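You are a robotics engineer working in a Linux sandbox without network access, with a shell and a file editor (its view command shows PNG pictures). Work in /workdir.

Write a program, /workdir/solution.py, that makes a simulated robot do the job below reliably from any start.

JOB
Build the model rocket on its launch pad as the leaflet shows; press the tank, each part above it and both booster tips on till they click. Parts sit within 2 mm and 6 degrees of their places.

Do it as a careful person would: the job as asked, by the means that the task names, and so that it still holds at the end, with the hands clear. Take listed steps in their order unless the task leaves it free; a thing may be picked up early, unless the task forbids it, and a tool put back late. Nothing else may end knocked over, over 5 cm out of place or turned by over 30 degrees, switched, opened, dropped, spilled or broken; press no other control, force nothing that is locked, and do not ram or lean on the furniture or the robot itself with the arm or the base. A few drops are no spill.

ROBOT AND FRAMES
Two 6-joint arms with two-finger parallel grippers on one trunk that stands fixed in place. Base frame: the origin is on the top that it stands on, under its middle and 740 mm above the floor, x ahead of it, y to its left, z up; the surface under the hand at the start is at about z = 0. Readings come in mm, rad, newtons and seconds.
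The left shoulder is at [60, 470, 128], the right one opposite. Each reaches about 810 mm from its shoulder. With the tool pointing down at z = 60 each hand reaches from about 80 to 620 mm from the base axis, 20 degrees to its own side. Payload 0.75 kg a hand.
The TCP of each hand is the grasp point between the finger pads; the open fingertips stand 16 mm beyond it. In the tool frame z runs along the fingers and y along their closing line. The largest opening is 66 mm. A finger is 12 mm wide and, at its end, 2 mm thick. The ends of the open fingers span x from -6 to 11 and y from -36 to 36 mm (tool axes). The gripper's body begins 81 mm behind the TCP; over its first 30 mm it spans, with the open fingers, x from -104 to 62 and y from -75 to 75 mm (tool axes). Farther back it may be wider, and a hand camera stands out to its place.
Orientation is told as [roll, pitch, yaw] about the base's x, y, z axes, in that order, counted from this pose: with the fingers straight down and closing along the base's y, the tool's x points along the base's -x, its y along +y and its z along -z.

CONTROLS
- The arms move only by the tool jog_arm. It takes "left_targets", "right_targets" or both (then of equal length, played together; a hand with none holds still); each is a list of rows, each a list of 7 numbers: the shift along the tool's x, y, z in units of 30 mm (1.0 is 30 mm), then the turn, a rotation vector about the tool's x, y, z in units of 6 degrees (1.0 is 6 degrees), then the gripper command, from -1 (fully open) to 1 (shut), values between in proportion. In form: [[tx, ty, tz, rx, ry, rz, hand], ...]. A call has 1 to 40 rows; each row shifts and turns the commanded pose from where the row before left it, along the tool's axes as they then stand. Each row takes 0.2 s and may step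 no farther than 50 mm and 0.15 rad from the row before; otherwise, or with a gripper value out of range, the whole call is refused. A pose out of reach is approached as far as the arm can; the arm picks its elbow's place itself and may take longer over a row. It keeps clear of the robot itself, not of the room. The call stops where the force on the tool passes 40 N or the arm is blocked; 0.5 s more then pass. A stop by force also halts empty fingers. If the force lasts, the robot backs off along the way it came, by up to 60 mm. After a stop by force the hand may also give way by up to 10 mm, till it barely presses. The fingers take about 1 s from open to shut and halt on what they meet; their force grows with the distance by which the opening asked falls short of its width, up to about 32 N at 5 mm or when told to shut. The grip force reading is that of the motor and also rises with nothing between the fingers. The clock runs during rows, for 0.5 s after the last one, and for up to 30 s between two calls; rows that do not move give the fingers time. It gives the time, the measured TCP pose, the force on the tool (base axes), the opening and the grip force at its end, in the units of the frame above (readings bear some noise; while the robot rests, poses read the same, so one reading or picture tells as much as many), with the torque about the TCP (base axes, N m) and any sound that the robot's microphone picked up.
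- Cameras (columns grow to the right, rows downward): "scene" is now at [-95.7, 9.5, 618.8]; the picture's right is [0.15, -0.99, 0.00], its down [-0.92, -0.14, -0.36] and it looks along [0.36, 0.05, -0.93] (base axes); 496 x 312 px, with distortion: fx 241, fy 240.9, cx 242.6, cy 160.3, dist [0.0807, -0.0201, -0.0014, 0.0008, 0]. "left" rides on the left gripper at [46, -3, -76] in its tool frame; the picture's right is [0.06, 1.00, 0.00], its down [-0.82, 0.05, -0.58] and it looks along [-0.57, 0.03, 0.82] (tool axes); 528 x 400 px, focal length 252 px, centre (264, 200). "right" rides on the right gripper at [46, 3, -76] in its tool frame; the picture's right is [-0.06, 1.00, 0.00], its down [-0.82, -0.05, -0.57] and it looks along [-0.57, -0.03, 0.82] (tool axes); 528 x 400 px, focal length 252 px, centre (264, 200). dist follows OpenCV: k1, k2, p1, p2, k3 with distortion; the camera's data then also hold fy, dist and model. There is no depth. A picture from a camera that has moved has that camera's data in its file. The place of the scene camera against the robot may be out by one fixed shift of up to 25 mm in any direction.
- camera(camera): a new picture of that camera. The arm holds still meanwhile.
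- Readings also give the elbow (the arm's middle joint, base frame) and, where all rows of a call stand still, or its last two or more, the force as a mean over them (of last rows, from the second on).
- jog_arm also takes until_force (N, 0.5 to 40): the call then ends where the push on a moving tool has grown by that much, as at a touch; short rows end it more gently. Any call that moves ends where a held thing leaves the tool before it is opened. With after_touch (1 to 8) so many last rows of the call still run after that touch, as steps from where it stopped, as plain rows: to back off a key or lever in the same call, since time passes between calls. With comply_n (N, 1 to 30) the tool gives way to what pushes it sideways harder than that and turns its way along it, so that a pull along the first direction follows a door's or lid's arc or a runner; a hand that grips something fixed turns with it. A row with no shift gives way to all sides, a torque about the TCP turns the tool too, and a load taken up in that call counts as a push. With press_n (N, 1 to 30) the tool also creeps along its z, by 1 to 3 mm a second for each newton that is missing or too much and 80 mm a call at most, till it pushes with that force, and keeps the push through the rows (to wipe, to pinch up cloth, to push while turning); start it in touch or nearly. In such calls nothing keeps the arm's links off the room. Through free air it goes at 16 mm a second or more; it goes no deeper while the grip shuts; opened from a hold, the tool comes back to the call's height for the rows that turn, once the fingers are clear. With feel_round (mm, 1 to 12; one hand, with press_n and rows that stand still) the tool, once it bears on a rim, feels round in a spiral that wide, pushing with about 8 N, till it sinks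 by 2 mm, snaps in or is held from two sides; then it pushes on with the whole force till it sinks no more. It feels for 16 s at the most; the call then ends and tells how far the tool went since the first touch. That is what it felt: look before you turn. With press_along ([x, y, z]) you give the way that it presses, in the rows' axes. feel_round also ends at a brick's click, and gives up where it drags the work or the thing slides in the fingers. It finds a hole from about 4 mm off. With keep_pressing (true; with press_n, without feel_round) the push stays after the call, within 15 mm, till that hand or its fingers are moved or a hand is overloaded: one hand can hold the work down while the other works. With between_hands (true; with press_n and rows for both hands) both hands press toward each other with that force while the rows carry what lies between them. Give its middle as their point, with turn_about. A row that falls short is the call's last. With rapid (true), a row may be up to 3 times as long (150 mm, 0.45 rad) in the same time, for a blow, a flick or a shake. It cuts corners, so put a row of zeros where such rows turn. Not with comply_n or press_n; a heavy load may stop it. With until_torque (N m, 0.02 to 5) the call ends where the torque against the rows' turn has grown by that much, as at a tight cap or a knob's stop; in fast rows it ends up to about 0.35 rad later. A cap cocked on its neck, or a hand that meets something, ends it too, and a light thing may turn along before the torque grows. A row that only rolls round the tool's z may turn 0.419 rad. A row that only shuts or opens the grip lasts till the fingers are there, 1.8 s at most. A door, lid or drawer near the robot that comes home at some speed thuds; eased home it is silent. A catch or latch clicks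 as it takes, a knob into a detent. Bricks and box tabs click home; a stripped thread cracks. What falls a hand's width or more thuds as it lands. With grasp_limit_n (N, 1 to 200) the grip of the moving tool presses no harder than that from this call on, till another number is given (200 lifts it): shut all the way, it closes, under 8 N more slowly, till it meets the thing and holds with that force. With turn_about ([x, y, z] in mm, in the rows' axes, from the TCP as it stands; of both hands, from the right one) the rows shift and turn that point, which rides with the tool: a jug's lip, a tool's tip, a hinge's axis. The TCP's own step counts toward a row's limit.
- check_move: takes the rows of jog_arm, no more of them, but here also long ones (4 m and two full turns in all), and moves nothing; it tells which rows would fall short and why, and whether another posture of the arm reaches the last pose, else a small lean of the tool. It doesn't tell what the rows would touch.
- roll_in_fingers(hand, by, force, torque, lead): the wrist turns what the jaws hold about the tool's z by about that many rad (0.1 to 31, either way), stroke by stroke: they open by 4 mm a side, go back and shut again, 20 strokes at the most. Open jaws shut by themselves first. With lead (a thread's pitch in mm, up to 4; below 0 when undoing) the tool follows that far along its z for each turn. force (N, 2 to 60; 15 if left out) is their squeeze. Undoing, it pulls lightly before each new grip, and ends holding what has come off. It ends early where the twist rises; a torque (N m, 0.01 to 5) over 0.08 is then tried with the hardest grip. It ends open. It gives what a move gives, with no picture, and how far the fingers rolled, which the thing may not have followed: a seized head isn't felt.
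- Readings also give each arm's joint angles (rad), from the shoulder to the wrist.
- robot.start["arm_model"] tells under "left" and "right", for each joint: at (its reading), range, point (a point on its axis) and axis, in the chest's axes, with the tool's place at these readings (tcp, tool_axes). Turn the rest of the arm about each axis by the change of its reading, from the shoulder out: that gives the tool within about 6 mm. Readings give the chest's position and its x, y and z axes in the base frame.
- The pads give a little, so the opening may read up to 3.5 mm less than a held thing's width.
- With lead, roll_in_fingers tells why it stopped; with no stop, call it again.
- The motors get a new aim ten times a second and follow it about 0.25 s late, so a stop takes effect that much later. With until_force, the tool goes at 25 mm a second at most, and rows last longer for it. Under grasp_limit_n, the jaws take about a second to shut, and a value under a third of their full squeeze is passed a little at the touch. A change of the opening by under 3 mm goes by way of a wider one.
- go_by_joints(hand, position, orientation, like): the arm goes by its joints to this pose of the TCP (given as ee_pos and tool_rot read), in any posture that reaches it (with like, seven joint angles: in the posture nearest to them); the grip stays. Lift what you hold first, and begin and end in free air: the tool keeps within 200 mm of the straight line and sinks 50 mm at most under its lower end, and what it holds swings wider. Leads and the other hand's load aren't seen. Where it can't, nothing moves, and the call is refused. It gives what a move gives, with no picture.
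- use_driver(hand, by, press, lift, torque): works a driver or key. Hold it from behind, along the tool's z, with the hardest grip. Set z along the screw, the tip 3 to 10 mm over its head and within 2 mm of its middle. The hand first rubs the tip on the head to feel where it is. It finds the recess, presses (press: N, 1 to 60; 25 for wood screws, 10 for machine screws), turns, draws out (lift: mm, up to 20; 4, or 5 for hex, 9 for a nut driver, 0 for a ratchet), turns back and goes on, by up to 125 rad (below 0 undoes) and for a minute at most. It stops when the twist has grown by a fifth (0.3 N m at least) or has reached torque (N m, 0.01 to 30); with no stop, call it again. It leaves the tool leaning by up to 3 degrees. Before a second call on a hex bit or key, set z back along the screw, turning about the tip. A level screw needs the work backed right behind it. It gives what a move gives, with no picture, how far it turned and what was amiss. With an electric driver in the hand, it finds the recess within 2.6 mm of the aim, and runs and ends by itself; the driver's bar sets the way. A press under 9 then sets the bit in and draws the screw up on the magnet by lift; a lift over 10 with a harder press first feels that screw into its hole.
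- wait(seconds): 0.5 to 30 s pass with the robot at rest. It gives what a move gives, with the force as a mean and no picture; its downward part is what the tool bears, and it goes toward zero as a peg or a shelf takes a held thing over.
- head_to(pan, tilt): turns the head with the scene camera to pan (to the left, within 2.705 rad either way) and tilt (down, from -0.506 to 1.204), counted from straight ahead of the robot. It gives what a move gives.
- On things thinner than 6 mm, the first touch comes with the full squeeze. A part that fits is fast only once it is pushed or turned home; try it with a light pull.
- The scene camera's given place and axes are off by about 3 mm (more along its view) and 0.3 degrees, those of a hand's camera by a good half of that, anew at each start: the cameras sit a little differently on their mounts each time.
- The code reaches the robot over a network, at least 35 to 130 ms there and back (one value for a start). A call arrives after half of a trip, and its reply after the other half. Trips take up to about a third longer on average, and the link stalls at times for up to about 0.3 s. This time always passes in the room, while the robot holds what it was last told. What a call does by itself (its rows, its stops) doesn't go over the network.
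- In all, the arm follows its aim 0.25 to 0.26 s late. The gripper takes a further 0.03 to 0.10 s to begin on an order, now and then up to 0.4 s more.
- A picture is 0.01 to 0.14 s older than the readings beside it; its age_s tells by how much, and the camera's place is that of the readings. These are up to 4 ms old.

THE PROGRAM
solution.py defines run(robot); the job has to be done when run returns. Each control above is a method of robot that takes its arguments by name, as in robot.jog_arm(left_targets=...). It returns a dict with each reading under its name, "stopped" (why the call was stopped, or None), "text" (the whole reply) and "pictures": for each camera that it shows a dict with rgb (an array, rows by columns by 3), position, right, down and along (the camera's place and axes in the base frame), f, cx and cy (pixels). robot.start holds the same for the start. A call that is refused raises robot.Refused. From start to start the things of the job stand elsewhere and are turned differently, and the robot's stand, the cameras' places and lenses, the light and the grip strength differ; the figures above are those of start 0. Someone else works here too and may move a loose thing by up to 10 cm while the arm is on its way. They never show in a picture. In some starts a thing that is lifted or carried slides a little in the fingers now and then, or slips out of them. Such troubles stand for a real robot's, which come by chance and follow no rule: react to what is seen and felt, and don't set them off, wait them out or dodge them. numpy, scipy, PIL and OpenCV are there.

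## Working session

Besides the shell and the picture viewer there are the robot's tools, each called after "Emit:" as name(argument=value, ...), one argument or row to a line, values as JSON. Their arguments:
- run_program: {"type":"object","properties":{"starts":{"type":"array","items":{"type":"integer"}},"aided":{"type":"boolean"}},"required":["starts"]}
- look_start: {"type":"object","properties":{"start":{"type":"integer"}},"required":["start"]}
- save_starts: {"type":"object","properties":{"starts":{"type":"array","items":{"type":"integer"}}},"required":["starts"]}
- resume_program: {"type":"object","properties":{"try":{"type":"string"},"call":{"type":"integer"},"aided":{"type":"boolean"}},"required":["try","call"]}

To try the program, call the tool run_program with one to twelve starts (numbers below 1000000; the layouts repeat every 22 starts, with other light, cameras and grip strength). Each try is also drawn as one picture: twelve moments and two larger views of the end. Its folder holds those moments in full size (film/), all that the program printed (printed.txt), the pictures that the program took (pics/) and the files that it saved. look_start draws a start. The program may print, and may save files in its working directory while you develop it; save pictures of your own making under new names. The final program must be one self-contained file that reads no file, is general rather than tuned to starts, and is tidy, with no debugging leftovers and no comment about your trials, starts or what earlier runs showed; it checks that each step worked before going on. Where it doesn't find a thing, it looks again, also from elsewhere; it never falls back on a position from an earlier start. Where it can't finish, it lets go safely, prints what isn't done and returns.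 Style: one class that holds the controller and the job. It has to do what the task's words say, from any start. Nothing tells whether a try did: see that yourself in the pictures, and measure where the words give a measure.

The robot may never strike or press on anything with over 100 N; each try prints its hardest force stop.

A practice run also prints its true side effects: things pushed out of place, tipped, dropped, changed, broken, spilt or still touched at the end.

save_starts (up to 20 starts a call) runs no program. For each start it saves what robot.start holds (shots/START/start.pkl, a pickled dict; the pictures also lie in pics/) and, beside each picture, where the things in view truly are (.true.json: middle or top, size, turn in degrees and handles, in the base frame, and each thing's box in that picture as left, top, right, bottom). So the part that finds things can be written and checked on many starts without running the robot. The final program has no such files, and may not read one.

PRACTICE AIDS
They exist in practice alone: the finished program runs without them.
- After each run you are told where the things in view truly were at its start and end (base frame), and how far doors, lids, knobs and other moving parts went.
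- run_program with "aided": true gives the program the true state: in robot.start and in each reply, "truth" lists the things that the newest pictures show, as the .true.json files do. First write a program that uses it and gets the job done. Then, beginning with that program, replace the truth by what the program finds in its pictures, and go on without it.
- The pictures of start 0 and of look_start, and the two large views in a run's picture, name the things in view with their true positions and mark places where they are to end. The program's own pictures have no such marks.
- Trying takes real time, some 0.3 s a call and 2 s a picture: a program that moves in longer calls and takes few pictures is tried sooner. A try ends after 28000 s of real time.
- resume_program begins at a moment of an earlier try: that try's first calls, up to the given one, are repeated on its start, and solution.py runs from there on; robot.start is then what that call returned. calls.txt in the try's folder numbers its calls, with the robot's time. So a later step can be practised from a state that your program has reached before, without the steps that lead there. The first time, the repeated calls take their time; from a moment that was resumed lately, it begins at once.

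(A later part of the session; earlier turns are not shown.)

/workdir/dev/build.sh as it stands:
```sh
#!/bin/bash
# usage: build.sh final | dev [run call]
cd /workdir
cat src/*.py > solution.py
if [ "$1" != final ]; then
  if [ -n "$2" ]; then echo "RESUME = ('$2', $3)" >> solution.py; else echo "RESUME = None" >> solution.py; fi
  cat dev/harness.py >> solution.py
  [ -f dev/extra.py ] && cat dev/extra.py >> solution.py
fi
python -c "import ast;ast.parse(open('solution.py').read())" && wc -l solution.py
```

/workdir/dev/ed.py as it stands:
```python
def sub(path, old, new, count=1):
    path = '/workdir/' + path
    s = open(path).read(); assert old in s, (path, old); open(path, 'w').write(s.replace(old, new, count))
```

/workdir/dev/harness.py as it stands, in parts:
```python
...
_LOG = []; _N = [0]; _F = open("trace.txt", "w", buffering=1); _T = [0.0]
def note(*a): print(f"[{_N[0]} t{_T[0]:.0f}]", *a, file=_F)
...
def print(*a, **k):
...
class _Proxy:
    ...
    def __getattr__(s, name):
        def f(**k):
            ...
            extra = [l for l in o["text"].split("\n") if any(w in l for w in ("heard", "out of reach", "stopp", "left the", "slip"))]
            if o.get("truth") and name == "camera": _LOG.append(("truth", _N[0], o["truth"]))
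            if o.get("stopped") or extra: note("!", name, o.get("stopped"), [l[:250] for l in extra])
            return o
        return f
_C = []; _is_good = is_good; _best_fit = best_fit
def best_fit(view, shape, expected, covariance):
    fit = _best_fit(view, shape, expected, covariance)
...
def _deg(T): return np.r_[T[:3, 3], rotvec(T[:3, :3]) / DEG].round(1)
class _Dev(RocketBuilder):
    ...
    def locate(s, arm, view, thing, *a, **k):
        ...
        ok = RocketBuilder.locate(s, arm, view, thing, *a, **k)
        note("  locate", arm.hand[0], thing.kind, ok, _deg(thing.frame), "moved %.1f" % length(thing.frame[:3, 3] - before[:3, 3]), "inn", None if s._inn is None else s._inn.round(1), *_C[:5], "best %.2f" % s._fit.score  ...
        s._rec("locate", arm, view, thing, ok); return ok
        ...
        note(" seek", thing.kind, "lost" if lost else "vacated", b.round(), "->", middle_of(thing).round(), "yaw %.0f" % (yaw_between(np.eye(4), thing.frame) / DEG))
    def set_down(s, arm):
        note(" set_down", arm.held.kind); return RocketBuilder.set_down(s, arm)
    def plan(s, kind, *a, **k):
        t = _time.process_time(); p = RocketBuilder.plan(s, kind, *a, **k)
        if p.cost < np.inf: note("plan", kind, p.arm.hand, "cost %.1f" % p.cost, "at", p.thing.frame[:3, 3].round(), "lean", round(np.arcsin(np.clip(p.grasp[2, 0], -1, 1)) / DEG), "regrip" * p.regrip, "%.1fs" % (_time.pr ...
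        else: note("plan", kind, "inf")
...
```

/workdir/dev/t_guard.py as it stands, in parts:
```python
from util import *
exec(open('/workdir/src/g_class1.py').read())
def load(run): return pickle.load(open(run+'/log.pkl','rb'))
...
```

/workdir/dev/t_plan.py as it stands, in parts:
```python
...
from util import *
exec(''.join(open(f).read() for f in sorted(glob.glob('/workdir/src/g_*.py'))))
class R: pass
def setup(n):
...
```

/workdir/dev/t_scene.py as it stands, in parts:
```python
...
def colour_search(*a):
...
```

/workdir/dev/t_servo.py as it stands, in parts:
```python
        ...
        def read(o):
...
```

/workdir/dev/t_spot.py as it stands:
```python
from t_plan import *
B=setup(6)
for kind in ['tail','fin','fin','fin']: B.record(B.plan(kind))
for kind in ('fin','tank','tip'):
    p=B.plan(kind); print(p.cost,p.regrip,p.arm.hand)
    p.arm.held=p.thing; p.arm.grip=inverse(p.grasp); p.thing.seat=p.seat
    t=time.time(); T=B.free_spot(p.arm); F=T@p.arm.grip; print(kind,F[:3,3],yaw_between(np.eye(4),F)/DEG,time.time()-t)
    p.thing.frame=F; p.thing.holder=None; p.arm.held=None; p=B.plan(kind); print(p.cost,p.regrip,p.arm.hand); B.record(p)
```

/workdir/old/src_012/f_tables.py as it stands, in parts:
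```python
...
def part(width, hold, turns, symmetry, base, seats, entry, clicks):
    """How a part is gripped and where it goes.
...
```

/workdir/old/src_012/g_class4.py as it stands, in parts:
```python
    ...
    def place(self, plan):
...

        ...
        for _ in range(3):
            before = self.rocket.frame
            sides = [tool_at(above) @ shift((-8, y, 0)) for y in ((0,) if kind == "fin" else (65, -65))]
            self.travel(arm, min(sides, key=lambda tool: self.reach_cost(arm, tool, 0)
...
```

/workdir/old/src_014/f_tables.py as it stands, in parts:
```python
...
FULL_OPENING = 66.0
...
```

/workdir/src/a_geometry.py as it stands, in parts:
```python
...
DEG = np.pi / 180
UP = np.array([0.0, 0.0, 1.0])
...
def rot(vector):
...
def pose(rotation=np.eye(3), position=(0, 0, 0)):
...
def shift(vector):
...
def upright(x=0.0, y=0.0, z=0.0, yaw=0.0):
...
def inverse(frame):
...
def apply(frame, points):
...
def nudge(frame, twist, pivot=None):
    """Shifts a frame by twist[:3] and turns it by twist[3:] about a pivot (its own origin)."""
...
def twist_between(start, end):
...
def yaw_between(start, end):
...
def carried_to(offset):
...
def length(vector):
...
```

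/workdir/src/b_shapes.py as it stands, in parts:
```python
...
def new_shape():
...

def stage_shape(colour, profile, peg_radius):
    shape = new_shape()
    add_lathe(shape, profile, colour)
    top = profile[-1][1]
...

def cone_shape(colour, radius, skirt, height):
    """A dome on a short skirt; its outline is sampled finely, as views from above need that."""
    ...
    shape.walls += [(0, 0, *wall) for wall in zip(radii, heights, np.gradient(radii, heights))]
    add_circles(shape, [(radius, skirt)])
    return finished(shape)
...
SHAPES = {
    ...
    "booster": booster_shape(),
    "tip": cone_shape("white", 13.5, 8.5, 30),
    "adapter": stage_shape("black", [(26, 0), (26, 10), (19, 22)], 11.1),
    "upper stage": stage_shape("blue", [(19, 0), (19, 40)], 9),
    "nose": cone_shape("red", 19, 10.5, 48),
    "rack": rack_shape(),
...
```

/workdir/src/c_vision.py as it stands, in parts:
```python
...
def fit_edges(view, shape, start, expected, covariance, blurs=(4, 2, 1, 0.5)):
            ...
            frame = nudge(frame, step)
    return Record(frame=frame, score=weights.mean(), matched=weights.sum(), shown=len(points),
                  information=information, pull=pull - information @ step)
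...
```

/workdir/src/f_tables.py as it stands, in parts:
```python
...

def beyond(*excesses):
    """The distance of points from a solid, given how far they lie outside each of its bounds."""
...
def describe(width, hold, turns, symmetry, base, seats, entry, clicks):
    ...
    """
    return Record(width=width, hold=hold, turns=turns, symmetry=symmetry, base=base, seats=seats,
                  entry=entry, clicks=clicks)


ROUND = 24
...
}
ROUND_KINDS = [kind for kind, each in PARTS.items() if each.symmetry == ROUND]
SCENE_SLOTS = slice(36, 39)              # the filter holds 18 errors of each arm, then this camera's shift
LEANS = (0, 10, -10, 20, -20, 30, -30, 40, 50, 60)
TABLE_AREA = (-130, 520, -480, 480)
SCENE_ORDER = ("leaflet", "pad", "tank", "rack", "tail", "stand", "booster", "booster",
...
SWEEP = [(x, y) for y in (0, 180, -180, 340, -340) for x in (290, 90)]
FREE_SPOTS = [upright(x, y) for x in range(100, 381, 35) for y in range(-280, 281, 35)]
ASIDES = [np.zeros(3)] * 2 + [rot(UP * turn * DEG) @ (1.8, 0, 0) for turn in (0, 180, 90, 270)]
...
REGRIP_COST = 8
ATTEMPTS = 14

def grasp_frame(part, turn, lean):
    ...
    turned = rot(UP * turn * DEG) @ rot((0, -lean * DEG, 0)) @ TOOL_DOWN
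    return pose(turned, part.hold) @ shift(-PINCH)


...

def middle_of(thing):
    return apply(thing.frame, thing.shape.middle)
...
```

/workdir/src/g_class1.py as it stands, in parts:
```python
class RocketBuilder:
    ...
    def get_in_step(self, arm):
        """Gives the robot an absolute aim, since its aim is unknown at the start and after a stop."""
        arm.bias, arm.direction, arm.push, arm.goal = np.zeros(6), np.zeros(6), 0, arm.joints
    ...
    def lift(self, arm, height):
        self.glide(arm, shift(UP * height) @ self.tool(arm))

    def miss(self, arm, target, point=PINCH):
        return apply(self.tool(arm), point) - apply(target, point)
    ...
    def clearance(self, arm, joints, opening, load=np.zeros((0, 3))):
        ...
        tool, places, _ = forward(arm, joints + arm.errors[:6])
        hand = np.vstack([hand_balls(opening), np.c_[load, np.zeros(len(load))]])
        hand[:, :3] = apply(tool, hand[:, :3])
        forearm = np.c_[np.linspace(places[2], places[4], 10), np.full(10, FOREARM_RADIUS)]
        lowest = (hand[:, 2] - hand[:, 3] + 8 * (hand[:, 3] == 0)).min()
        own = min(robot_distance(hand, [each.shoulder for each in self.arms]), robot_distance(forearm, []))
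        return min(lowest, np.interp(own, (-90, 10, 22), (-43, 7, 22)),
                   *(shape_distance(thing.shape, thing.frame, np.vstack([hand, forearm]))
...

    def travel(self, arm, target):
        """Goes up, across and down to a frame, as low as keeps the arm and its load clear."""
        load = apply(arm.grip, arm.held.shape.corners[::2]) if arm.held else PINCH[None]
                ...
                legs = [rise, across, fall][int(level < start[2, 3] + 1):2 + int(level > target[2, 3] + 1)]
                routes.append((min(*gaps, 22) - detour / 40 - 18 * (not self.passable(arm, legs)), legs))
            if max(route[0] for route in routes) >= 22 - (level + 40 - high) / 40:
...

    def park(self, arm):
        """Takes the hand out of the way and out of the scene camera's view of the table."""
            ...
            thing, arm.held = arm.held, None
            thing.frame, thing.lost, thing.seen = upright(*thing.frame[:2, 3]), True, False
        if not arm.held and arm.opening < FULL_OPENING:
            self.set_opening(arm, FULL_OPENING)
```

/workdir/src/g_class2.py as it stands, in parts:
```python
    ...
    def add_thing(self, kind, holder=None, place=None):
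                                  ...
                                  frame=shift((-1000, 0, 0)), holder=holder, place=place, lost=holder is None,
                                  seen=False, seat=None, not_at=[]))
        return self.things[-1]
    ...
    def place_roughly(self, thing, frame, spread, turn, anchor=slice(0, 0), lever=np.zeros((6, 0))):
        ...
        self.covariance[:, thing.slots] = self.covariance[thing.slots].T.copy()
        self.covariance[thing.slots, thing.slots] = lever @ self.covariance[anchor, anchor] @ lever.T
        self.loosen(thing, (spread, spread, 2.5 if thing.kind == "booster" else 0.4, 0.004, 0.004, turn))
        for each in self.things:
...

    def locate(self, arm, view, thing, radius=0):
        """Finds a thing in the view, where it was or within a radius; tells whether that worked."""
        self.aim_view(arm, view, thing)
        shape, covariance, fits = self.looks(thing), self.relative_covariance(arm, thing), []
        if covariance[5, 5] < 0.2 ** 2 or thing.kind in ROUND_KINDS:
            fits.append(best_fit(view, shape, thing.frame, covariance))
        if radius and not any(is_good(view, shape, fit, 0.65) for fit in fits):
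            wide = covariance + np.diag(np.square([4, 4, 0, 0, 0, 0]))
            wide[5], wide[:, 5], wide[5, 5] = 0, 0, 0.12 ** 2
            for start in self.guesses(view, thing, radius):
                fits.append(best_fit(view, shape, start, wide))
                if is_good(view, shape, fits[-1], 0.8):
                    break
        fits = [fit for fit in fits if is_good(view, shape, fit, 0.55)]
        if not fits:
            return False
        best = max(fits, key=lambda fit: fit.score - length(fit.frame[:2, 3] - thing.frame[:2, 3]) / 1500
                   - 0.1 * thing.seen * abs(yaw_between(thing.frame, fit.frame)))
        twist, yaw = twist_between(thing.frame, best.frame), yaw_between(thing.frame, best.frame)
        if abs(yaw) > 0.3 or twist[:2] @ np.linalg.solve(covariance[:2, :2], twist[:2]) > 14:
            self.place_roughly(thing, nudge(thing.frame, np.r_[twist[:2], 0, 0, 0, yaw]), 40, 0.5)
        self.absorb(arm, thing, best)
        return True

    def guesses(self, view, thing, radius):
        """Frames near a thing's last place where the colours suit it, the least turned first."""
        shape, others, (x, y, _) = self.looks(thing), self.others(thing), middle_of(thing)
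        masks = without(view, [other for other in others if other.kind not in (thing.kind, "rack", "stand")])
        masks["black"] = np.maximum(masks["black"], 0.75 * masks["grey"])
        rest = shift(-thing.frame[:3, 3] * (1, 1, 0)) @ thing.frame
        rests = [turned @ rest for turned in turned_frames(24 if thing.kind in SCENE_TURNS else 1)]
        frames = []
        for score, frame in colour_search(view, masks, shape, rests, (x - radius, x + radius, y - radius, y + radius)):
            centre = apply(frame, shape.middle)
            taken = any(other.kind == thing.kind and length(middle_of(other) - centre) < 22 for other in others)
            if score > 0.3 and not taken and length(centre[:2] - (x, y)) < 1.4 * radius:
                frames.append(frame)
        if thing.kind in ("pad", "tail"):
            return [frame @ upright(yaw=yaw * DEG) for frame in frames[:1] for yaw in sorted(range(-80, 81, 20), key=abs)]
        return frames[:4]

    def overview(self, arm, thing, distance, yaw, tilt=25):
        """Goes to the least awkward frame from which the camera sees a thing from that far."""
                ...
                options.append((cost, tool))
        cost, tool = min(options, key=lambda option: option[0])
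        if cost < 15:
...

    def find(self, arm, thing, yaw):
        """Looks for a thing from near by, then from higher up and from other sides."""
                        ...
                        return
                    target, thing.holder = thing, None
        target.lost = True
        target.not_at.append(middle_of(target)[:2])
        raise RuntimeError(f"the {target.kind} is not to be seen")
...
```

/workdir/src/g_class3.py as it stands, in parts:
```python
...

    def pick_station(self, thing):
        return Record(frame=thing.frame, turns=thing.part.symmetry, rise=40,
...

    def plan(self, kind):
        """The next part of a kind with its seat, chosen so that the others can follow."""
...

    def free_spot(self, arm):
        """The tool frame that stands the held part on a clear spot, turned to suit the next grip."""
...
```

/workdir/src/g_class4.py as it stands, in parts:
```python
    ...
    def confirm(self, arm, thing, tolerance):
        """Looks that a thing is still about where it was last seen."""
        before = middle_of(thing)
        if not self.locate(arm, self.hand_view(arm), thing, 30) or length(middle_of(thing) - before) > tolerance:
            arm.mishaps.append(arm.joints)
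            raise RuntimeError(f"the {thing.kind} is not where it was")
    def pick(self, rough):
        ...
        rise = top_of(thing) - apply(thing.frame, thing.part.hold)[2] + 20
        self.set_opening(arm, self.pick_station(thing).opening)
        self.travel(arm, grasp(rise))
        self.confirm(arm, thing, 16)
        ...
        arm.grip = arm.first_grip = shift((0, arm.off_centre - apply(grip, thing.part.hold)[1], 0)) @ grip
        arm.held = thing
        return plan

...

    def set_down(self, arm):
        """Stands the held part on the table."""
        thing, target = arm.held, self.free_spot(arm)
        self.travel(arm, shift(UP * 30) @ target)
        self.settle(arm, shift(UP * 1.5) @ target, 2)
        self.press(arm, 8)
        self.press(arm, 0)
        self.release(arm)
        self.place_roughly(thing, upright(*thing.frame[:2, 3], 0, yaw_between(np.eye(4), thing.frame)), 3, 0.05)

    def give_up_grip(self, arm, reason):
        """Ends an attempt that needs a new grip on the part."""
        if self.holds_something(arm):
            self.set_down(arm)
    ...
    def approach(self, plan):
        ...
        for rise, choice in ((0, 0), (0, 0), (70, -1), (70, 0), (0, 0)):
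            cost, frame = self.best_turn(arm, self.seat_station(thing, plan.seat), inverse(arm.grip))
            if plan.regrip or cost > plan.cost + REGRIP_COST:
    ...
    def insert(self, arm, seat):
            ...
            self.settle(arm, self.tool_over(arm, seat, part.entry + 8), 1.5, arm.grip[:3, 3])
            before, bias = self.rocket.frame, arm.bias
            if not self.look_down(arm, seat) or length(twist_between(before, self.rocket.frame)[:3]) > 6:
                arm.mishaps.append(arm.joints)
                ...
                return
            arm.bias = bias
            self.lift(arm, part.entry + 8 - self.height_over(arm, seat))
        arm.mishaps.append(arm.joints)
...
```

```bash
cd /workdir/dev; cp -r ../src ../old/src_017; python - <<'E'
from ed import sub
def between(path,a,b,new):
    s=open('/workdir/'+path).read(); i=s.index(a); j=s.index(b,i) if b else len(s); open('/workdir/'+path,'w').write(s[:i]+new+s[j:])
# shapes: sockets
sub('src/b_shapes.py','''def stage_shape(colour, profile, peg_radius):
    shape = new_shape()
''','''def stage_shape(colour, profile, peg_radius, socket):
    shape = new_shape()
    add_circles(shape, [(socket, 0)])
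''')
sub('src/b_shapes.py','def cone_shape(colour, radius, skirt, height):','def cone_shape(colour, radius, skirt, height, socket):')
sub('src/b_shapes.py','add_circles(shape, [(radius, skirt)])','add_circles(shape, [(radius, skirt), (socket, 0)])')
sub('src/b_shapes.py','13.5, 8.5, 30)','13.5, 8.5, 30, 7.5)')
sub('src/b_shapes.py','(19, 22)], 11.1)','(19, 22)], 11.1, 12.3)')
sub('src/b_shapes.py','(19, 40)], 9)','(19, 40)], 9, 11.8)')
sub('src/b_shapes.py','19, 10.5, 48)','19, 10.5, 48, 9.7)')
# tables
sub('src/f_tables.py','''def beyond(''','''def table_distance(balls):
    """The least height of some balls; bare points, as the fingertips, may go down to the table."""
    return (balls[:, 2] - balls[:, 3] + 8 * (balls[:, 3] == 0)).min()


def placed(frame, balls):
    return np.c_[apply(frame, balls[:, :3]), balls[:, 3]]


def beyond(''')
sub('src/f_tables.py','''    return Record(width=width, hold=hold, turns=turns, symmetry=symmetry, base=base, seats=seats,
                  entry=entry, clicks=clicks)
''','''    return Record(width=width, hold=hold, turns=turns, symmetry=symmetry, base=base, seats=seats, entry=entry,
                  clicks=clicks, leans=dict.fromkeys((0, 10, -10, 20, -20, 30, -30, 40, 50, 60), 0), pinch=PINCH,
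                  landings=[0])


def describe_fallen(kind, tilts, steady, **changes):
    """How a part that has fallen over may lie, and how it is gripped to stand it up.

    tilts: its rests, as turns about its x axis; steady: from what tilt it drops back onto its
    foot (degrees). Failing that, it is first laid down in a handier way.
    """
    leans = {side * lean: max(lean - 40, 0) / 8 for lean in (*range(35, 65, 5), *range(70, 141, 10)) for side in (1, -1)}
    rests = [resting(SHAPES[kind], rot((tilt * DEG, 0, 0))) for tilt in (0, *tilts)]
    changes = dict(turns={0: 0}, symmetry=ROUND, leans=leans, landings=[*range(0, steady + 1, 5), 90], rests=rests) | changes
    return Record(**vars(PARTS[kind]) | changes)


def resting(shape, turn):
    """The frame of a shape that is turned like this and set on the table, its middle over the origin."""
    return pose(turn, (*-turn[:2] @ shape.middle, -(shape.corners @ turn[2]).min()))
''')
sub('src/f_tables.py','''ROUND_KINDS =''','''FALLEN = {
    "tail": describe_fallen("tail", (90, 180), 20),
    "fin": describe_fallen("fin", (90, -90), 0, width=50, hold=(25, 0, 12), pinch=(5.5, 0, 14.5), symmetry=1,
                           turns={90: 0, 270: 0}),
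    "tank": describe_fallen("tank", (90, 180), 20, hold=(0, 0, 40)),
    "booster": describe_fallen("booster", (87,), 0),
    "tip": describe_fallen("tip", (104,), 25),
    "adapter": describe_fallen("adapter", (120, 137, 180), 45, hold=(0, 0, 7)),
    "upper stage": describe_fallen("upper stage", (90, 180), 20),
    "nose": describe_fallen("nose", (102,), 20),
}
ROUND_KINDS =''')
sub('src/f_tables.py','LEANS = (0, 10, -10, 20, -20, 30, -30, 40, 50, 60)\n','')
sub('src/f_tables.py','range(100, 381, 35) for y in range(-280, 281, 35)','range(90, 391, 50) for y in range(-270, 271, 45)')
sub('src/f_tables.py','ATTEMPTS = 14','ATTEMPTS = 20')
sub('src/f_tables.py','shift(-PINCH)\n','shift(-np.array(part.pinch))\n')
sub('src/f_tables.py','''def middle_of(''','''def is_fallen(frame):
    return frame[2, 2] < 0.5


def slack(thing, frame):
    """How far a part that has fallen may be from this rest, as a covariance about its origin."""
    lever = carried_to(-frame[:3, :3] @ thing.shape.middle)
    roll = np.r_[0, 0, 0, frame[:3, 2]] * {"tail": 0.5, "tank": 0.15}.get(thing.kind, 0)
    return (lever @ np.diag(np.square([0, 0, 2.5, 0.06, 0.06, 0.05])) @ lever.T + np.outer(roll, roll)) * is_fallen(frame)


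def middle_of(''')
# class 1
sub('src/g_class1.py','''        self.glide(arm, shift(UP * height) @ self.tool(arm))
''','''        self.glide(arm, shift(UP * height) @ self.tool(arm))
        self.get_in_step(arm)
''')
sub('src/g_class1.py','''"""Gives the robot an absolute aim, since its aim is unknown at the start and after a stop."""''','''"""Gives the robot an absolute aim; its aim is unknown at the start and wherever it fell short."""''')
sub('src/g_class1.py','''        hand = np.vstack([hand_balls(opening), np.c_[load, np.zeros(len(load))]])
        hand[:, :3] = apply(tool, hand[:, :3])
''','''        hand = placed(tool, np.vstack([hand_balls(opening), np.pad(load, ((0, 0), (0, 1)))]))
''')
sub('src/g_class1.py','''        lowest = (hand[:, 2] - hand[:, 3] + 8 * (hand[:, 3] == 0)).min()
''','')
sub('src/g_class1.py','return min(lowest, ','return min(table_distance(hand), ')
sub('src/g_class1.py','''    def travel(self, arm, target):
        """Goes up, across and down to a frame, as low as keeps the arm and its load clear."""''','''    def route(self, arm, target):
        """The way up, across and down to a frame, as low as keeps the arm and its load clear."""''')
between('src/g_class1.py','                routes.append((min(*gaps','    def park','''                free = self.passable(arm, legs)
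                routes.append(Record(legs=legs, free=free, merit=min(*gaps, 22) - detour / 40 - 18 * (not free)))
            if max(route.merit for route in routes) >= 22 - (level + 40 - high) / 40:
                break
        return max(routes, key=lambda route: route.merit)

    def travel(self, arm, target):
        self.follow(arm, self.route(arm, target).legs)

''')
sub('src/g_class1.py','''            thing.frame, thing.lost, thing.seen = upright(*thing.frame[:2, 3]), True, False
''','''            thing.frame, thing.lost, thing.tumbled = upright(*thing.frame[:2, 3]), True, True
''')
# class 2
sub('src/g_class2.py','seen=False, seat=None,','seen=False, tumbled=False, seat=None,')
sub('src/g_class2.py','''lever @ self.covariance[anchor, anchor] @ lever.T
''','''lever @ self.covariance[anchor, anchor] @ lever.T + slack(thing, frame)
''')
between('src/g_class2.py','    def locate','    def overview','''    def locate(self, arm, view, thing, radius=0):
        """Finds a thing in the view, where it was or within a radius; tells whether that worked."""
        self.aim_view(arm, view, thing)
        shape, covariance, fits = self.looks(thing), self.relative_covariance(arm, thing), []
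        if covariance[5, 5] < 0.2 ** 2 or thing.kind in ROUND_KINDS:
            fits.append(best_fit(view, shape, thing.frame, covariance))
        if radius and not any(is_good(view, shape, fit, 0.8 if thing.tumbled else 0.65) for fit in fits):
            wide = covariance + np.diag(np.square([4, 4, 0, 0, 0, 0]))
            wide[5], wide[:, 5], wide[5, 5] = 0, 0, 0.12 ** 2
            for start in self.guesses(view, thing, radius):
                fits.append(best_fit(view, shape, start, wide + slack(thing, start)))
                if is_good(view, shape, fits[-1], 0.8):
                    break
        fits = [fit for fit in fits if is_good(view, shape, fit, 0.55)]
        if not fits:
            return False
        best = max(fits, key=lambda fit: fit.score - length(fit.frame[:2, 3] - thing.frame[:2, 3]) / 1500
                   - 0.1 * (thing.seen and not thing.tumbled) * abs(yaw_between(thing.frame, fit.frame)))
        twist = twist_between(thing.frame, best.frame)
        if length(twist[3:]) > 0.3 or twist[:2] @ np.linalg.solve(covariance[:2, :2], twist[:2]) > 14:
            moved = twist_between(best.expected, best.frame) * (1, 1, 0, 0, 0, 1)
            self.place_roughly(thing, nudge(best.expected, moved), 40, 0.5)
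        self.absorb(arm, thing, best)
        return True

    def guesses(self, view, thing, radius):
        """Frames near a thing's last place where the colours suit it, in each way that it may rest."""
        shape, others, (x, y, _) = self.looks(thing), self.others(thing), middle_of(thing)
        masks = without(view, [other for other in others if other.kind not in (thing.kind, "rack", "stand")])
        masks["black"] = np.maximum(masks["black"], 0.75 * masks["grey"])
        for rest in FALLEN[thing.kind].rests if thing.tumbled else [thing.frame]:
            rests = [turned @ rest for turned in turned_frames(24 if thing.kind in SCENE_TURNS or is_fallen(rest) else 1)]
            frames = []
            for score, frame in colour_search(view, masks, shape, rests, (x - radius, x + radius, y - radius, y + radius)):
                centre = apply(frame, shape.middle)
                taken = any(other.kind == thing.kind and length(middle_of(other) - centre) < 22 for other in others)
                if score > 0.3 and not taken and length(centre[:2] - (x, y)) < 1.4 * radius:
                    frames.append(frame)
            if thing.kind in ("pad", "tail") and not is_fallen(rest):
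                yield from (frame @ upright(yaw=yaw * DEG) for frame in frames[:1] for yaw in sorted(range(-80, 81, 20), key=abs))
            else:
                yield from frames[:8 if is_fallen(rest) else 4]

''')
between('src/g_class2.py','        cost, tool = min(options','    def find','''        for cost, tool in sorted(options, key=lambda option: option[0])[:8]:
            route = cost < 15 and self.route(arm, tool)
            if route and route.free:
                self.follow(arm, route.legs)
                return True
        return False

''')
sub('src/g_class2.py','''                    target, thing.holder = thing, None
''','''                    target, thing.holder = thing, None
                target.tumbled = target.part is not None
''')
sub('src/c_vision.py','''    return Record(frame=frame, score=weights.mean()''','''    return Record(frame=frame, expected=expected, score=weights.mean()''')
# class 3
between('src/g_class3.py','    def pick_station','    def plan(self','''    def table_station(self, part, frame):
        return Record(frame=frame, turns=part.symmetry, rise=40, opening=min(part.width + 20, FULL_OPENING))

    def seat_station(self, part, seat):
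        return Record(frame=self.rocket.frame @ seat, turns=part.symmetry, rise=part.entry + 15, opening=part.width + 10)

    def best_grasp(self, part, stations, arms):
        """The arm and grasp that serve all stations best; the grasp is told for the first one."""
        best = Record(cost=np.inf)
        for lean, arm, turn in product(part.leans, arms, part.turns):
            grasp, cost, frames = grasp_frame(part, turn, lean), part.turns[turn] + part.leans[lean], []
            for station in stations:
                strain, frame = self.best_turn(arm, station, grasp, best.cost - cost)
                cost, frames = cost + strain, frames + [frame]
                if cost >= best.cost:
                    break
            else:
                best = Record(cost=cost, arm=arm, grasp=inverse(stations[0].frame) @ frames[0] @ grasp)
        return best

    def plan_for(self, thing, seat, arms):
        """The best way to take a part to a seat: in one go, or else by way of a new grip."""
        standing, fallen = PARTS[thing.kind], is_fallen(thing.frame)
        thing.part = FALLEN[thing.kind] if fallen else standing
        source, goal = self.table_station(thing.part, thing.frame), self.seat_station(standing, seat)
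        plan, regrip = Record(cost=np.inf) if fallen else self.best_grasp(standing, [source, goal], arms), False
        if plan.cost > REGRIP_COST:
            first = self.best_grasp(thing.part, [source], arms)
            first.cost += REGRIP_COST + self.best_grasp(standing, [goal], self.arms).cost
            if first.cost < plan.cost:
                plan, regrip = first, True
        plan.thing, plan.seat, plan.regrip = thing, seat, regrip
        return plan

''')
between('src/g_class3.py','    def free_spot',None,'''    def landing(self, arm):
        """How the held part is to meet the table: as near to upright as leaves room for the hand."""
        thing, hinge = arm.held, arm.grip[1, :3] * np.sign(arm.grip[0, 2])
        for tilt in thing.part.landings:
            rest = resting(thing.shape, rot(hinge * tilt * DEG))
            tool = rest @ inverse(arm.grip)
            if tool[2, 2] < -0.55 and table_distance(placed(tool, hand_balls(thing.part.width + 12))) > 7:
                break
        return rest

    def free_spot(self, arm):
        """The tool frame that puts the held part on a clear spot, turned to suit the next grip."""
        thing, standing, rest, best = arm.held, PARTS[arm.held.kind], self.landing(arm), (np.inf, None)
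        wanted = self.best_grasp(standing, [self.seat_station(standing, thing.seat)], self.arms)
        for spot, turned in product(FREE_SPOTS, turned_frames(ROUND)):
            frame, outward = spot @ turned @ rest, spot[:2, 3] - arm.shoulder[:2]
            cost = length((spot - self.rocket.frame)[:2, 3]) / 150 + 2 * is_fallen(rest) * (1 + frame[:2, 2] @ outward / length(outward))
            station = Record(frame=frame, turns=1, rise=40, opening=thing.part.width + 12)
            cost += self.best_turn(arm, station, inverse(arm.grip), best[0] - cost)[0]
            if cost < best[0]:
                balls = np.pad(apply(frame, thing.shape.corners), ((0, 0), (0, 1)))
                cost += max(35 - min(shape_distance(each.shape, each.frame, balls) for each in self.others(thing)), 0) ** 2 / 50
            if cost < best[0] and wanted.cost < np.inf:
                station = self.table_station(standing, spot @ turned @ resting(thing.shape, np.eye(3)))
                cost += self.best_turn(wanted.arm, station, wanted.grasp, best[0] - cost)[0]
            if cost < best[0]:
                best = (cost, frame @ inverse(arm.grip))
        if best[1] is None:
            raise RuntimeError(f"there is no place to put the {thing.kind} down")
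        return best[1]
''')
# class 4
sub('src/g_class4.py','''        before = middle_of(thing)
        if not self.locate(arm, self.hand_view(arm), thing, 30) or length(middle_of(thing) - before) > tolerance:
''','''        before, axis = middle_of(thing), thing.frame[:3, 2]
        found = self.locate(arm, self.hand_view(arm), thing, 30)
        if not found or length(middle_of(thing) - before) > tolerance or length(thing.frame[:3, 2] - axis) > 0.3:
''')
sub('src/g_class4.py','''        self.set_opening(arm, self.pick_station(thing).opening)
        self.travel''','''        opening = self.table_station(thing.part, thing.frame).opening
        self.set_opening(arm, opening)
        self.travel''')
sub('src/g_class4.py','self.set_opening(arm, self.pick_station(thing).opening)','self.set_opening(arm, opening)')
sub('src/g_class4.py','''        arm.held = thing
''','''        arm.held, thing.tumbled = thing, is_fallen(thing.frame)
''')
between('src/g_class4.py','    def set_down','    def give_up','''    def set_down(self, arm):
        """Puts the held part on the table, standing if the grip allows."""
        self.check_grip(arm, self.hand_view(arm))
        thing, target = arm.held, self.free_spot(arm)
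        self.travel(arm, shift(UP * 30) @ target)
        self.settle(arm, shift(UP * 1.5) @ target, 2)
        self.press(arm, 8)
        self.press(arm, 0)
        self.release(arm)
        if not is_fallen(thing.frame):
            self.place_roughly(thing, upright(*thing.frame[:2, 3], 0, yaw_between(np.eye(4), thing.frame)), 4, 0.05)

''')
sub('src/g_class4.py','self.seat_station(thing, plan.seat)','self.seat_station(thing.part, plan.seat)')
sub('src/g_class4.py','''            before, bias = self.rocket.frame, arm.bias
''','''            before = self.rocket.frame
''')
sub('src/g_class4.py','''            arm.bias = bias
''','')
E
OMP_NUM_THREADS=1 python t_spot.py
cat > t_fall.py <<'E'
from t_plan import *
B=setup(0); rng=np.random.default_rng(int(sys.argv[1]))
for kind in sys.argv[2:]:
  kind=kind.replace('_',' '); t=[t for t in B.things if t.kind==kind][0]; keep=t.frame
  for rest in FALLEN[kind].rests[1:]:
    out=''
    for yaw in range(0,360,60):
        t.frame=upright(200,-100 if kind=='x' else -330,0,yaw*DEG)@rest if 0 else upright(330,-180,0,yaw*DEG)@rest; t0=time.time()
        p=B.plan_for(t,PARTS[kind].seats[0],B.arms)
        if p.cost==np.inf: out+=' | inf'; continue
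        a=p.arm; a.held=t; a.grip=inverse(p.grasp); t.seat=p.seat; T=t.frame@p.grasp
        r=B.landing(a); t1=time.time()
        out+=f" | {a.hand[0]} {p.cost:.0f} lam {np.arctan2(p.grasp[2,0],-p.grasp[2,2])/DEG:.0f} sl {np.arccos(-T[2,2])/DEG:.0f} land {np.arccos(min(r[2,2],1))/DEG:.0f} {t1-t0:.0f}s"
        a.held=None
    print(kind,round(np.arccos(rest[2,2])/DEG),out,flush=True)
  t.frame=keep
E
(OMP_NUM_THREADS=1 python t_fall.py 0 tail fin tank booster > /tmp/a.txt &  OMP_NUM_THREADS=1 python t_fall.py 0 tip adapter nose upper_stage > /tmp/b.txt; wait); cat /tmp/a.txt /tmp/b.txt
```

```text
8.590581497545271 True left
fin [215.9    6.46   0.  ] -15.000000000000046 2.093477249145508
0.6403684600398496 False right
2.1385078095948447 False right
tank [ 240. -225.    0.] -45.00000000000002 5.309894800186157
1.9798278825567015 False right
0.10809009864239337 False right
tip [ 240. -180.    0.] 165.0 3.964433193206787
0.0008153469268705367 False right
tail 90  | r 11 lam -40 sl 50 land 0 0s | r 10 lam -40 sl 50 land 0 0s | r 13 lam 70 sl 20 land 90 1s | r 11 lam -50 sl 40 land 0 1s | r 11 lam -45 sl 45 land 0 1s | r 11 lam 60 sl 30 land 90 1s
tail 180  | r 21 lam 110 sl 70 land 90 1s | r 21 lam 110 sl 70 land 90 1s | r 21 lam 110 sl 70 land 90 1s | r 21 lam 110 sl 70 land 90 1s | r 21 lam 110 sl 70 land 90 1s | r 21 lam 110 sl 70 land 90 1s
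fin 90  | r 11 lam -45 sl 45 land 0 0s | r 11 lam -45 sl 45 land 0 0s | r 13 lam 60 sl 30 land 90 0s | r 11 lam 40 sl 50 land 0 0s | r 12 lam -60 sl 30 land 90 0s | r 12 lam 70 sl 20 land 90 0s
fin 90  | r 11 lam 40 sl 50 land 0 0s | r 12 lam -60 sl 30 land 90 0s | r 12 lam 70 sl 20 land 90 0s | r 11 lam -45 sl 45 land 0 0s | r 11 lam -45 sl 45 land 0 0s | r 13 lam 60 sl 30 land 90 0s
tank 90  | r 11 lam -40 sl 50 land 0 0s | r 10 lam -40 sl 50 land 0 0s | r 14 lam 70 sl 20 land 90 1s | r 10 lam -45 sl 45 land 0 0s | r 11 lam -45 sl 45 land 0 1s | r 12 lam 70 sl 20 land 90 1s
tank 180  | r 22 lam -140 sl 40 land 90 2s | r 23 lam -140 sl 40 land 90 2s | l 22 lam 130 sl 50 land 90 2s | r 22 lam -140 sl 40 land 90 2s | r 23 lam -140 sl 40 land 90 2s | l 22 lam 130 sl 50 land 90 1s
booster 87  | r 11 lam -40 sl 49 land 0 0s | r 10 lam -40 sl 47 land 0 0s | r 14 lam 80 sl 16 land 90 1s | r 10 lam -40 sl 47 land 0 1s | r 10 lam -45 sl 42 land 0 1s | r 11 lam 60 sl 27 land 90 1s
tip 104  | r 13 lam -60 sl 46 land 90 1s | r 12 lam 45 sl 59 land 0 1s | r 15 lam 80 sl 28 land 90 1s | r 12 lam 50 sl 54 land 90 1s | r 13 lam -70 sl 37 land 90 1s | r 14 lam 80 sl 24 land 90 1s
adapter 120  | r 15 lam -70 sl 50 land 90 1s | r 14 lam -70 sl 50 land 90 1s | r 16 lam 90 sl 30 land 90 1s | r 14 lam -70 sl 50 land 90 1s | r 15 lam -90 sl 30 land 90 1s | r 16 lam 100 sl 20 land 90 1s
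adapter 137  | r 17 lam -90 sl 47 land 90 1s | r 16 lam -90 sl 47 land 90 1s | r 19 lam 110 sl 27 land 90 1s | r 16 lam -90 sl 47 land 90 1s | r 17 lam -100 sl 37 land 90 1s | r 17 lam 110 sl 27 land 90 2s
adapter 180  | r 21 lam -130 sl 50 land 90 1s | r 21 lam -130 sl 50 land 90 1s | r 21 lam -130 sl 50 land 90 1s | r 21 lam -130 sl 50 land 90 1s | r 21 lam -130 sl 50 land 90 1s | r 21 lam -130 sl 50 land 90 1s
nose 102  | r 13 lam -55 sl 49 land 0 1s | r 12 lam 40 sl 62 land 0 1s | r 14 lam 70 sl 35 land 90 1s | r 12 lam 45 sl 57 land 0 1s | r 13 lam -70 sl 32 land 90 1s | r 14 lam 80 sl 22 land 90 1s
upper stage 90  | r 11 lam -45 sl 47 land 0 1s | r 10 lam -40 sl 50 land 0 0s | r 13 lam 60 sl 33 land 90 1s | r 11 lam -50 sl 40 land 0 1s | r 11 lam -40 sl 50 land 0 0s | r 12 lam 55 sl 38 land 90 1s
upper stage 180  | r 21 lam -130 sl 50 land 90 1s | r 21 lam -130 sl 50 land 90 1s | r 21 lam -130 sl 50 land 90 1s | r 21 lam -130 sl 50 land 90 1s | r 21 lam -130 sl 50 land 90 1s | r 21 lam -130 sl 50 land 90 2s
```

```bash
cd /workdir/dev; python - <<'E'
from ed import sub
sub('src/g_class3.py','arm.grip[1, :3] * np.sign(arm.grip[0, 2])','-arm.grip[1, :3] * np.sign(arm.grip[0, 2])')
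sub('dev/harness.py','''    def set_down(s, arm):
        note(" set_down", arm.held.kind); return RocketBuilder.set_down(s, arm)
''','''    def set_down(s, arm):
        note(" set_down", arm.held.kind); return RocketBuilder.set_down(s, arm)
    def landing(s, arm):
        r = RocketBuilder.landing(s, arm); note(" landing tilt %.0f lean %.0f" % (np.arccos(min(r[2, 2], 1)) / DEG, np.arctan2(-arm.grip[0, 2], -arm.grip[2, 2]) / DEG)); return r
''')
sub('dev/harness.py','round(np.arcsin(np.clip(p.grasp[2, 0], -1, 1)) / DEG)','round(np.arctan2(-p.grasp[2, 0], -p.grasp[2, 2]) / DEG)')
sub('dev/harness.py','''ok, _deg(thing.frame), "moved''','''ok, middle_of(thing).round(1), "tilt %.0f az %.0f yaw %.0f" % (np.arccos(min(thing.frame[2, 2], 1)) / DEG, np.arctan2(thing.frame[1, 2], thing.frame[0, 2]) / DEG * is_fallen(thing.frame), yaw_between(np.eye(4), thing.frame) / DEG), "moved''')
sub('dev/harness.py','*_C[:5]','*(_C[:5] if len(_C) < 6 else [c[2:4] for c in _C])')
sub('dev/harness.py','''            if o.get("truth") and name == "camera": _LOG.append(("truth", _N[0], o["truth"]))
''','''            if o.get("truth") and name == "camera":
                _LOG.append(("truth", _N[0], o["truth"]))
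                if k["camera"] == "scene":
                    for t in o["truth"]:
                        if t.get("tilt", 0) > 3: note("   TRUTH", t["name"], t["centre"], "tilt", t["tilt"], "yaw", t["yaw"])
''')
E
cat > extra.py <<'E'

# ---- dev: drop every part once
_approach = _Dev.approach; _dropped = {}
def _drop(s, plan):
    arm, thing = plan.arm, plan.thing; n = len(s.mounted)
    if n in _dropped or n in (2, 4) or is_fallen(thing.frame): return _approach(s, plan)
    _dropped[n] = 1; rng = np.random.default_rng(n + int(abs(s.rocket.frame[0, 3]) * 1000))
    spots = [p for p in FREE_SPOTS if 130 < p[0, 3] < 350 and length(p[:2, 3] - arm.shoulder[:2]) < 520]
    spot = max(spots, key=lambda p: min(min(shape_distance(e.shape, e.frame, np.array([[*p[:2, 3], 10, 40.]])) for e in s.others(thing)), 50) + 15 * rng.random())
    T = s.tool(arm).copy(); T[:3, 3] = (*spot[:2, 3], 130); s.travel(arm, T)
    a = rng.random() * 6.28; T = nudge(T, np.r_[0, 0, -15, 0.55 * np.cos(a), 0.55 * np.sin(a), 0]); s.glide(arm, T)
    note(" DROP", thing.kind, T[:3, 3].round()); s.set_opening(arm, 66); s.lift(arm, 30); s.set_opening(arm, 0)
    raise RuntimeError("dropped on purpose")
_Dev.approach = _drop
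E
(OMP_NUM_THREADS=1 python t_fall.py 0 tail booster > /tmp/a.txt &  OMP_NUM_THREADS=1 python t_fall.py 0 tip adapter nose > /tmp/b.txt; wait); cat /tmp/a.txt /tmp/b.txt; mv extra.py extra_drop.py; ./build.sh dev;  OMP_NUM_THREADS=1 timeout 500 python fake.py 6 | tail -5; cp extra_drop.py extra.py; ./build.sh dev
```

```text
tail 90  | r 11 lam -40 sl 50 land 0 0s | r 10 lam -40 sl 50 land 0 0s | r 13 lam 70 sl 20 land 15 1s | r 11 lam -50 sl 40 land 0 0s | r 11 lam -45 sl 45 land 0 1s | r 11 lam 60 sl 30 land 5 1s
tail 180  | r 21 lam 110 sl 70 land 90 1s | r 21 lam 110 sl 70 land 90 1s | r 21 lam 110 sl 70 land 90 1s | r 21 lam 110 sl 70 land 90 1s | r 21 lam 110 sl 70 land 90 1s | r 21 lam 110 sl 70 land 90 1s
booster 87  | r 11 lam -40 sl 49 land 0 0s | r 10 lam -40 sl 47 land 0 0s | r 14 lam 80 sl 16 land 90 1s | r 10 lam -40 sl 47 land 0 1s | r 10 lam -45 sl 42 land 0 1s | r 11 lam 60 sl 27 land 90 1s
tip 104  | r 13 lam -60 sl 46 land 5 1s | r 12 lam 45 sl 59 land 0 1s | r 15 lam 80 sl 28 land 90 1s | r 12 lam 50 sl 54 land 5 1s | r 13 lam -70 sl 37 land 15 1s | r 14 lam 80 sl 24 land 90 1s
adapter 120  | r 15 lam -70 sl 50 land 15 1s | r 14 lam -70 sl 50 land 15 1s | r 16 lam 90 sl 30 land 40 1s | r 14 lam -70 sl 50 land 15 1s | r 15 lam -90 sl 30 land 35 1s | r 16 lam 100 sl 20 land 90 1s
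adapter 137  | r 17 lam -90 sl 47 land 35 1s | r 16 lam -90 sl 47 land 35 1s | r 19 lam 110 sl 27 land 90 1s | r 16 lam -90 sl 47 land 35 1s | r 17 lam -100 sl 37 land 45 1s | r 17 lam 110 sl 27 land 90 1s
adapter 180  | r 21 lam -130 sl 50 land 90 1s | r 21 lam -130 sl 50 land 90 1s | r 21 lam -130 sl 50 land 90 1s | r 21 lam -130 sl 50 land 90 1s | r 21 lam -130 sl 50 land 90 1s | r 21 lam -130 sl 50 land 90 1s
nose 102  | r 13 lam -55 sl 49 land 0 1s | r 12 lam 40 sl 62 land 0 1s | r 14 lam 70 sl 35 land 90 1s | r 12 lam 45 sl 57 land 0 1s | r 13 lam -70 sl 32 land 15 1s | r 14 lam 80 sl 22 land 90 1s
1829 solution.py
Setback: the fin needs another grip to reach its seat.
The rocket is built.
1843 solution.py
```

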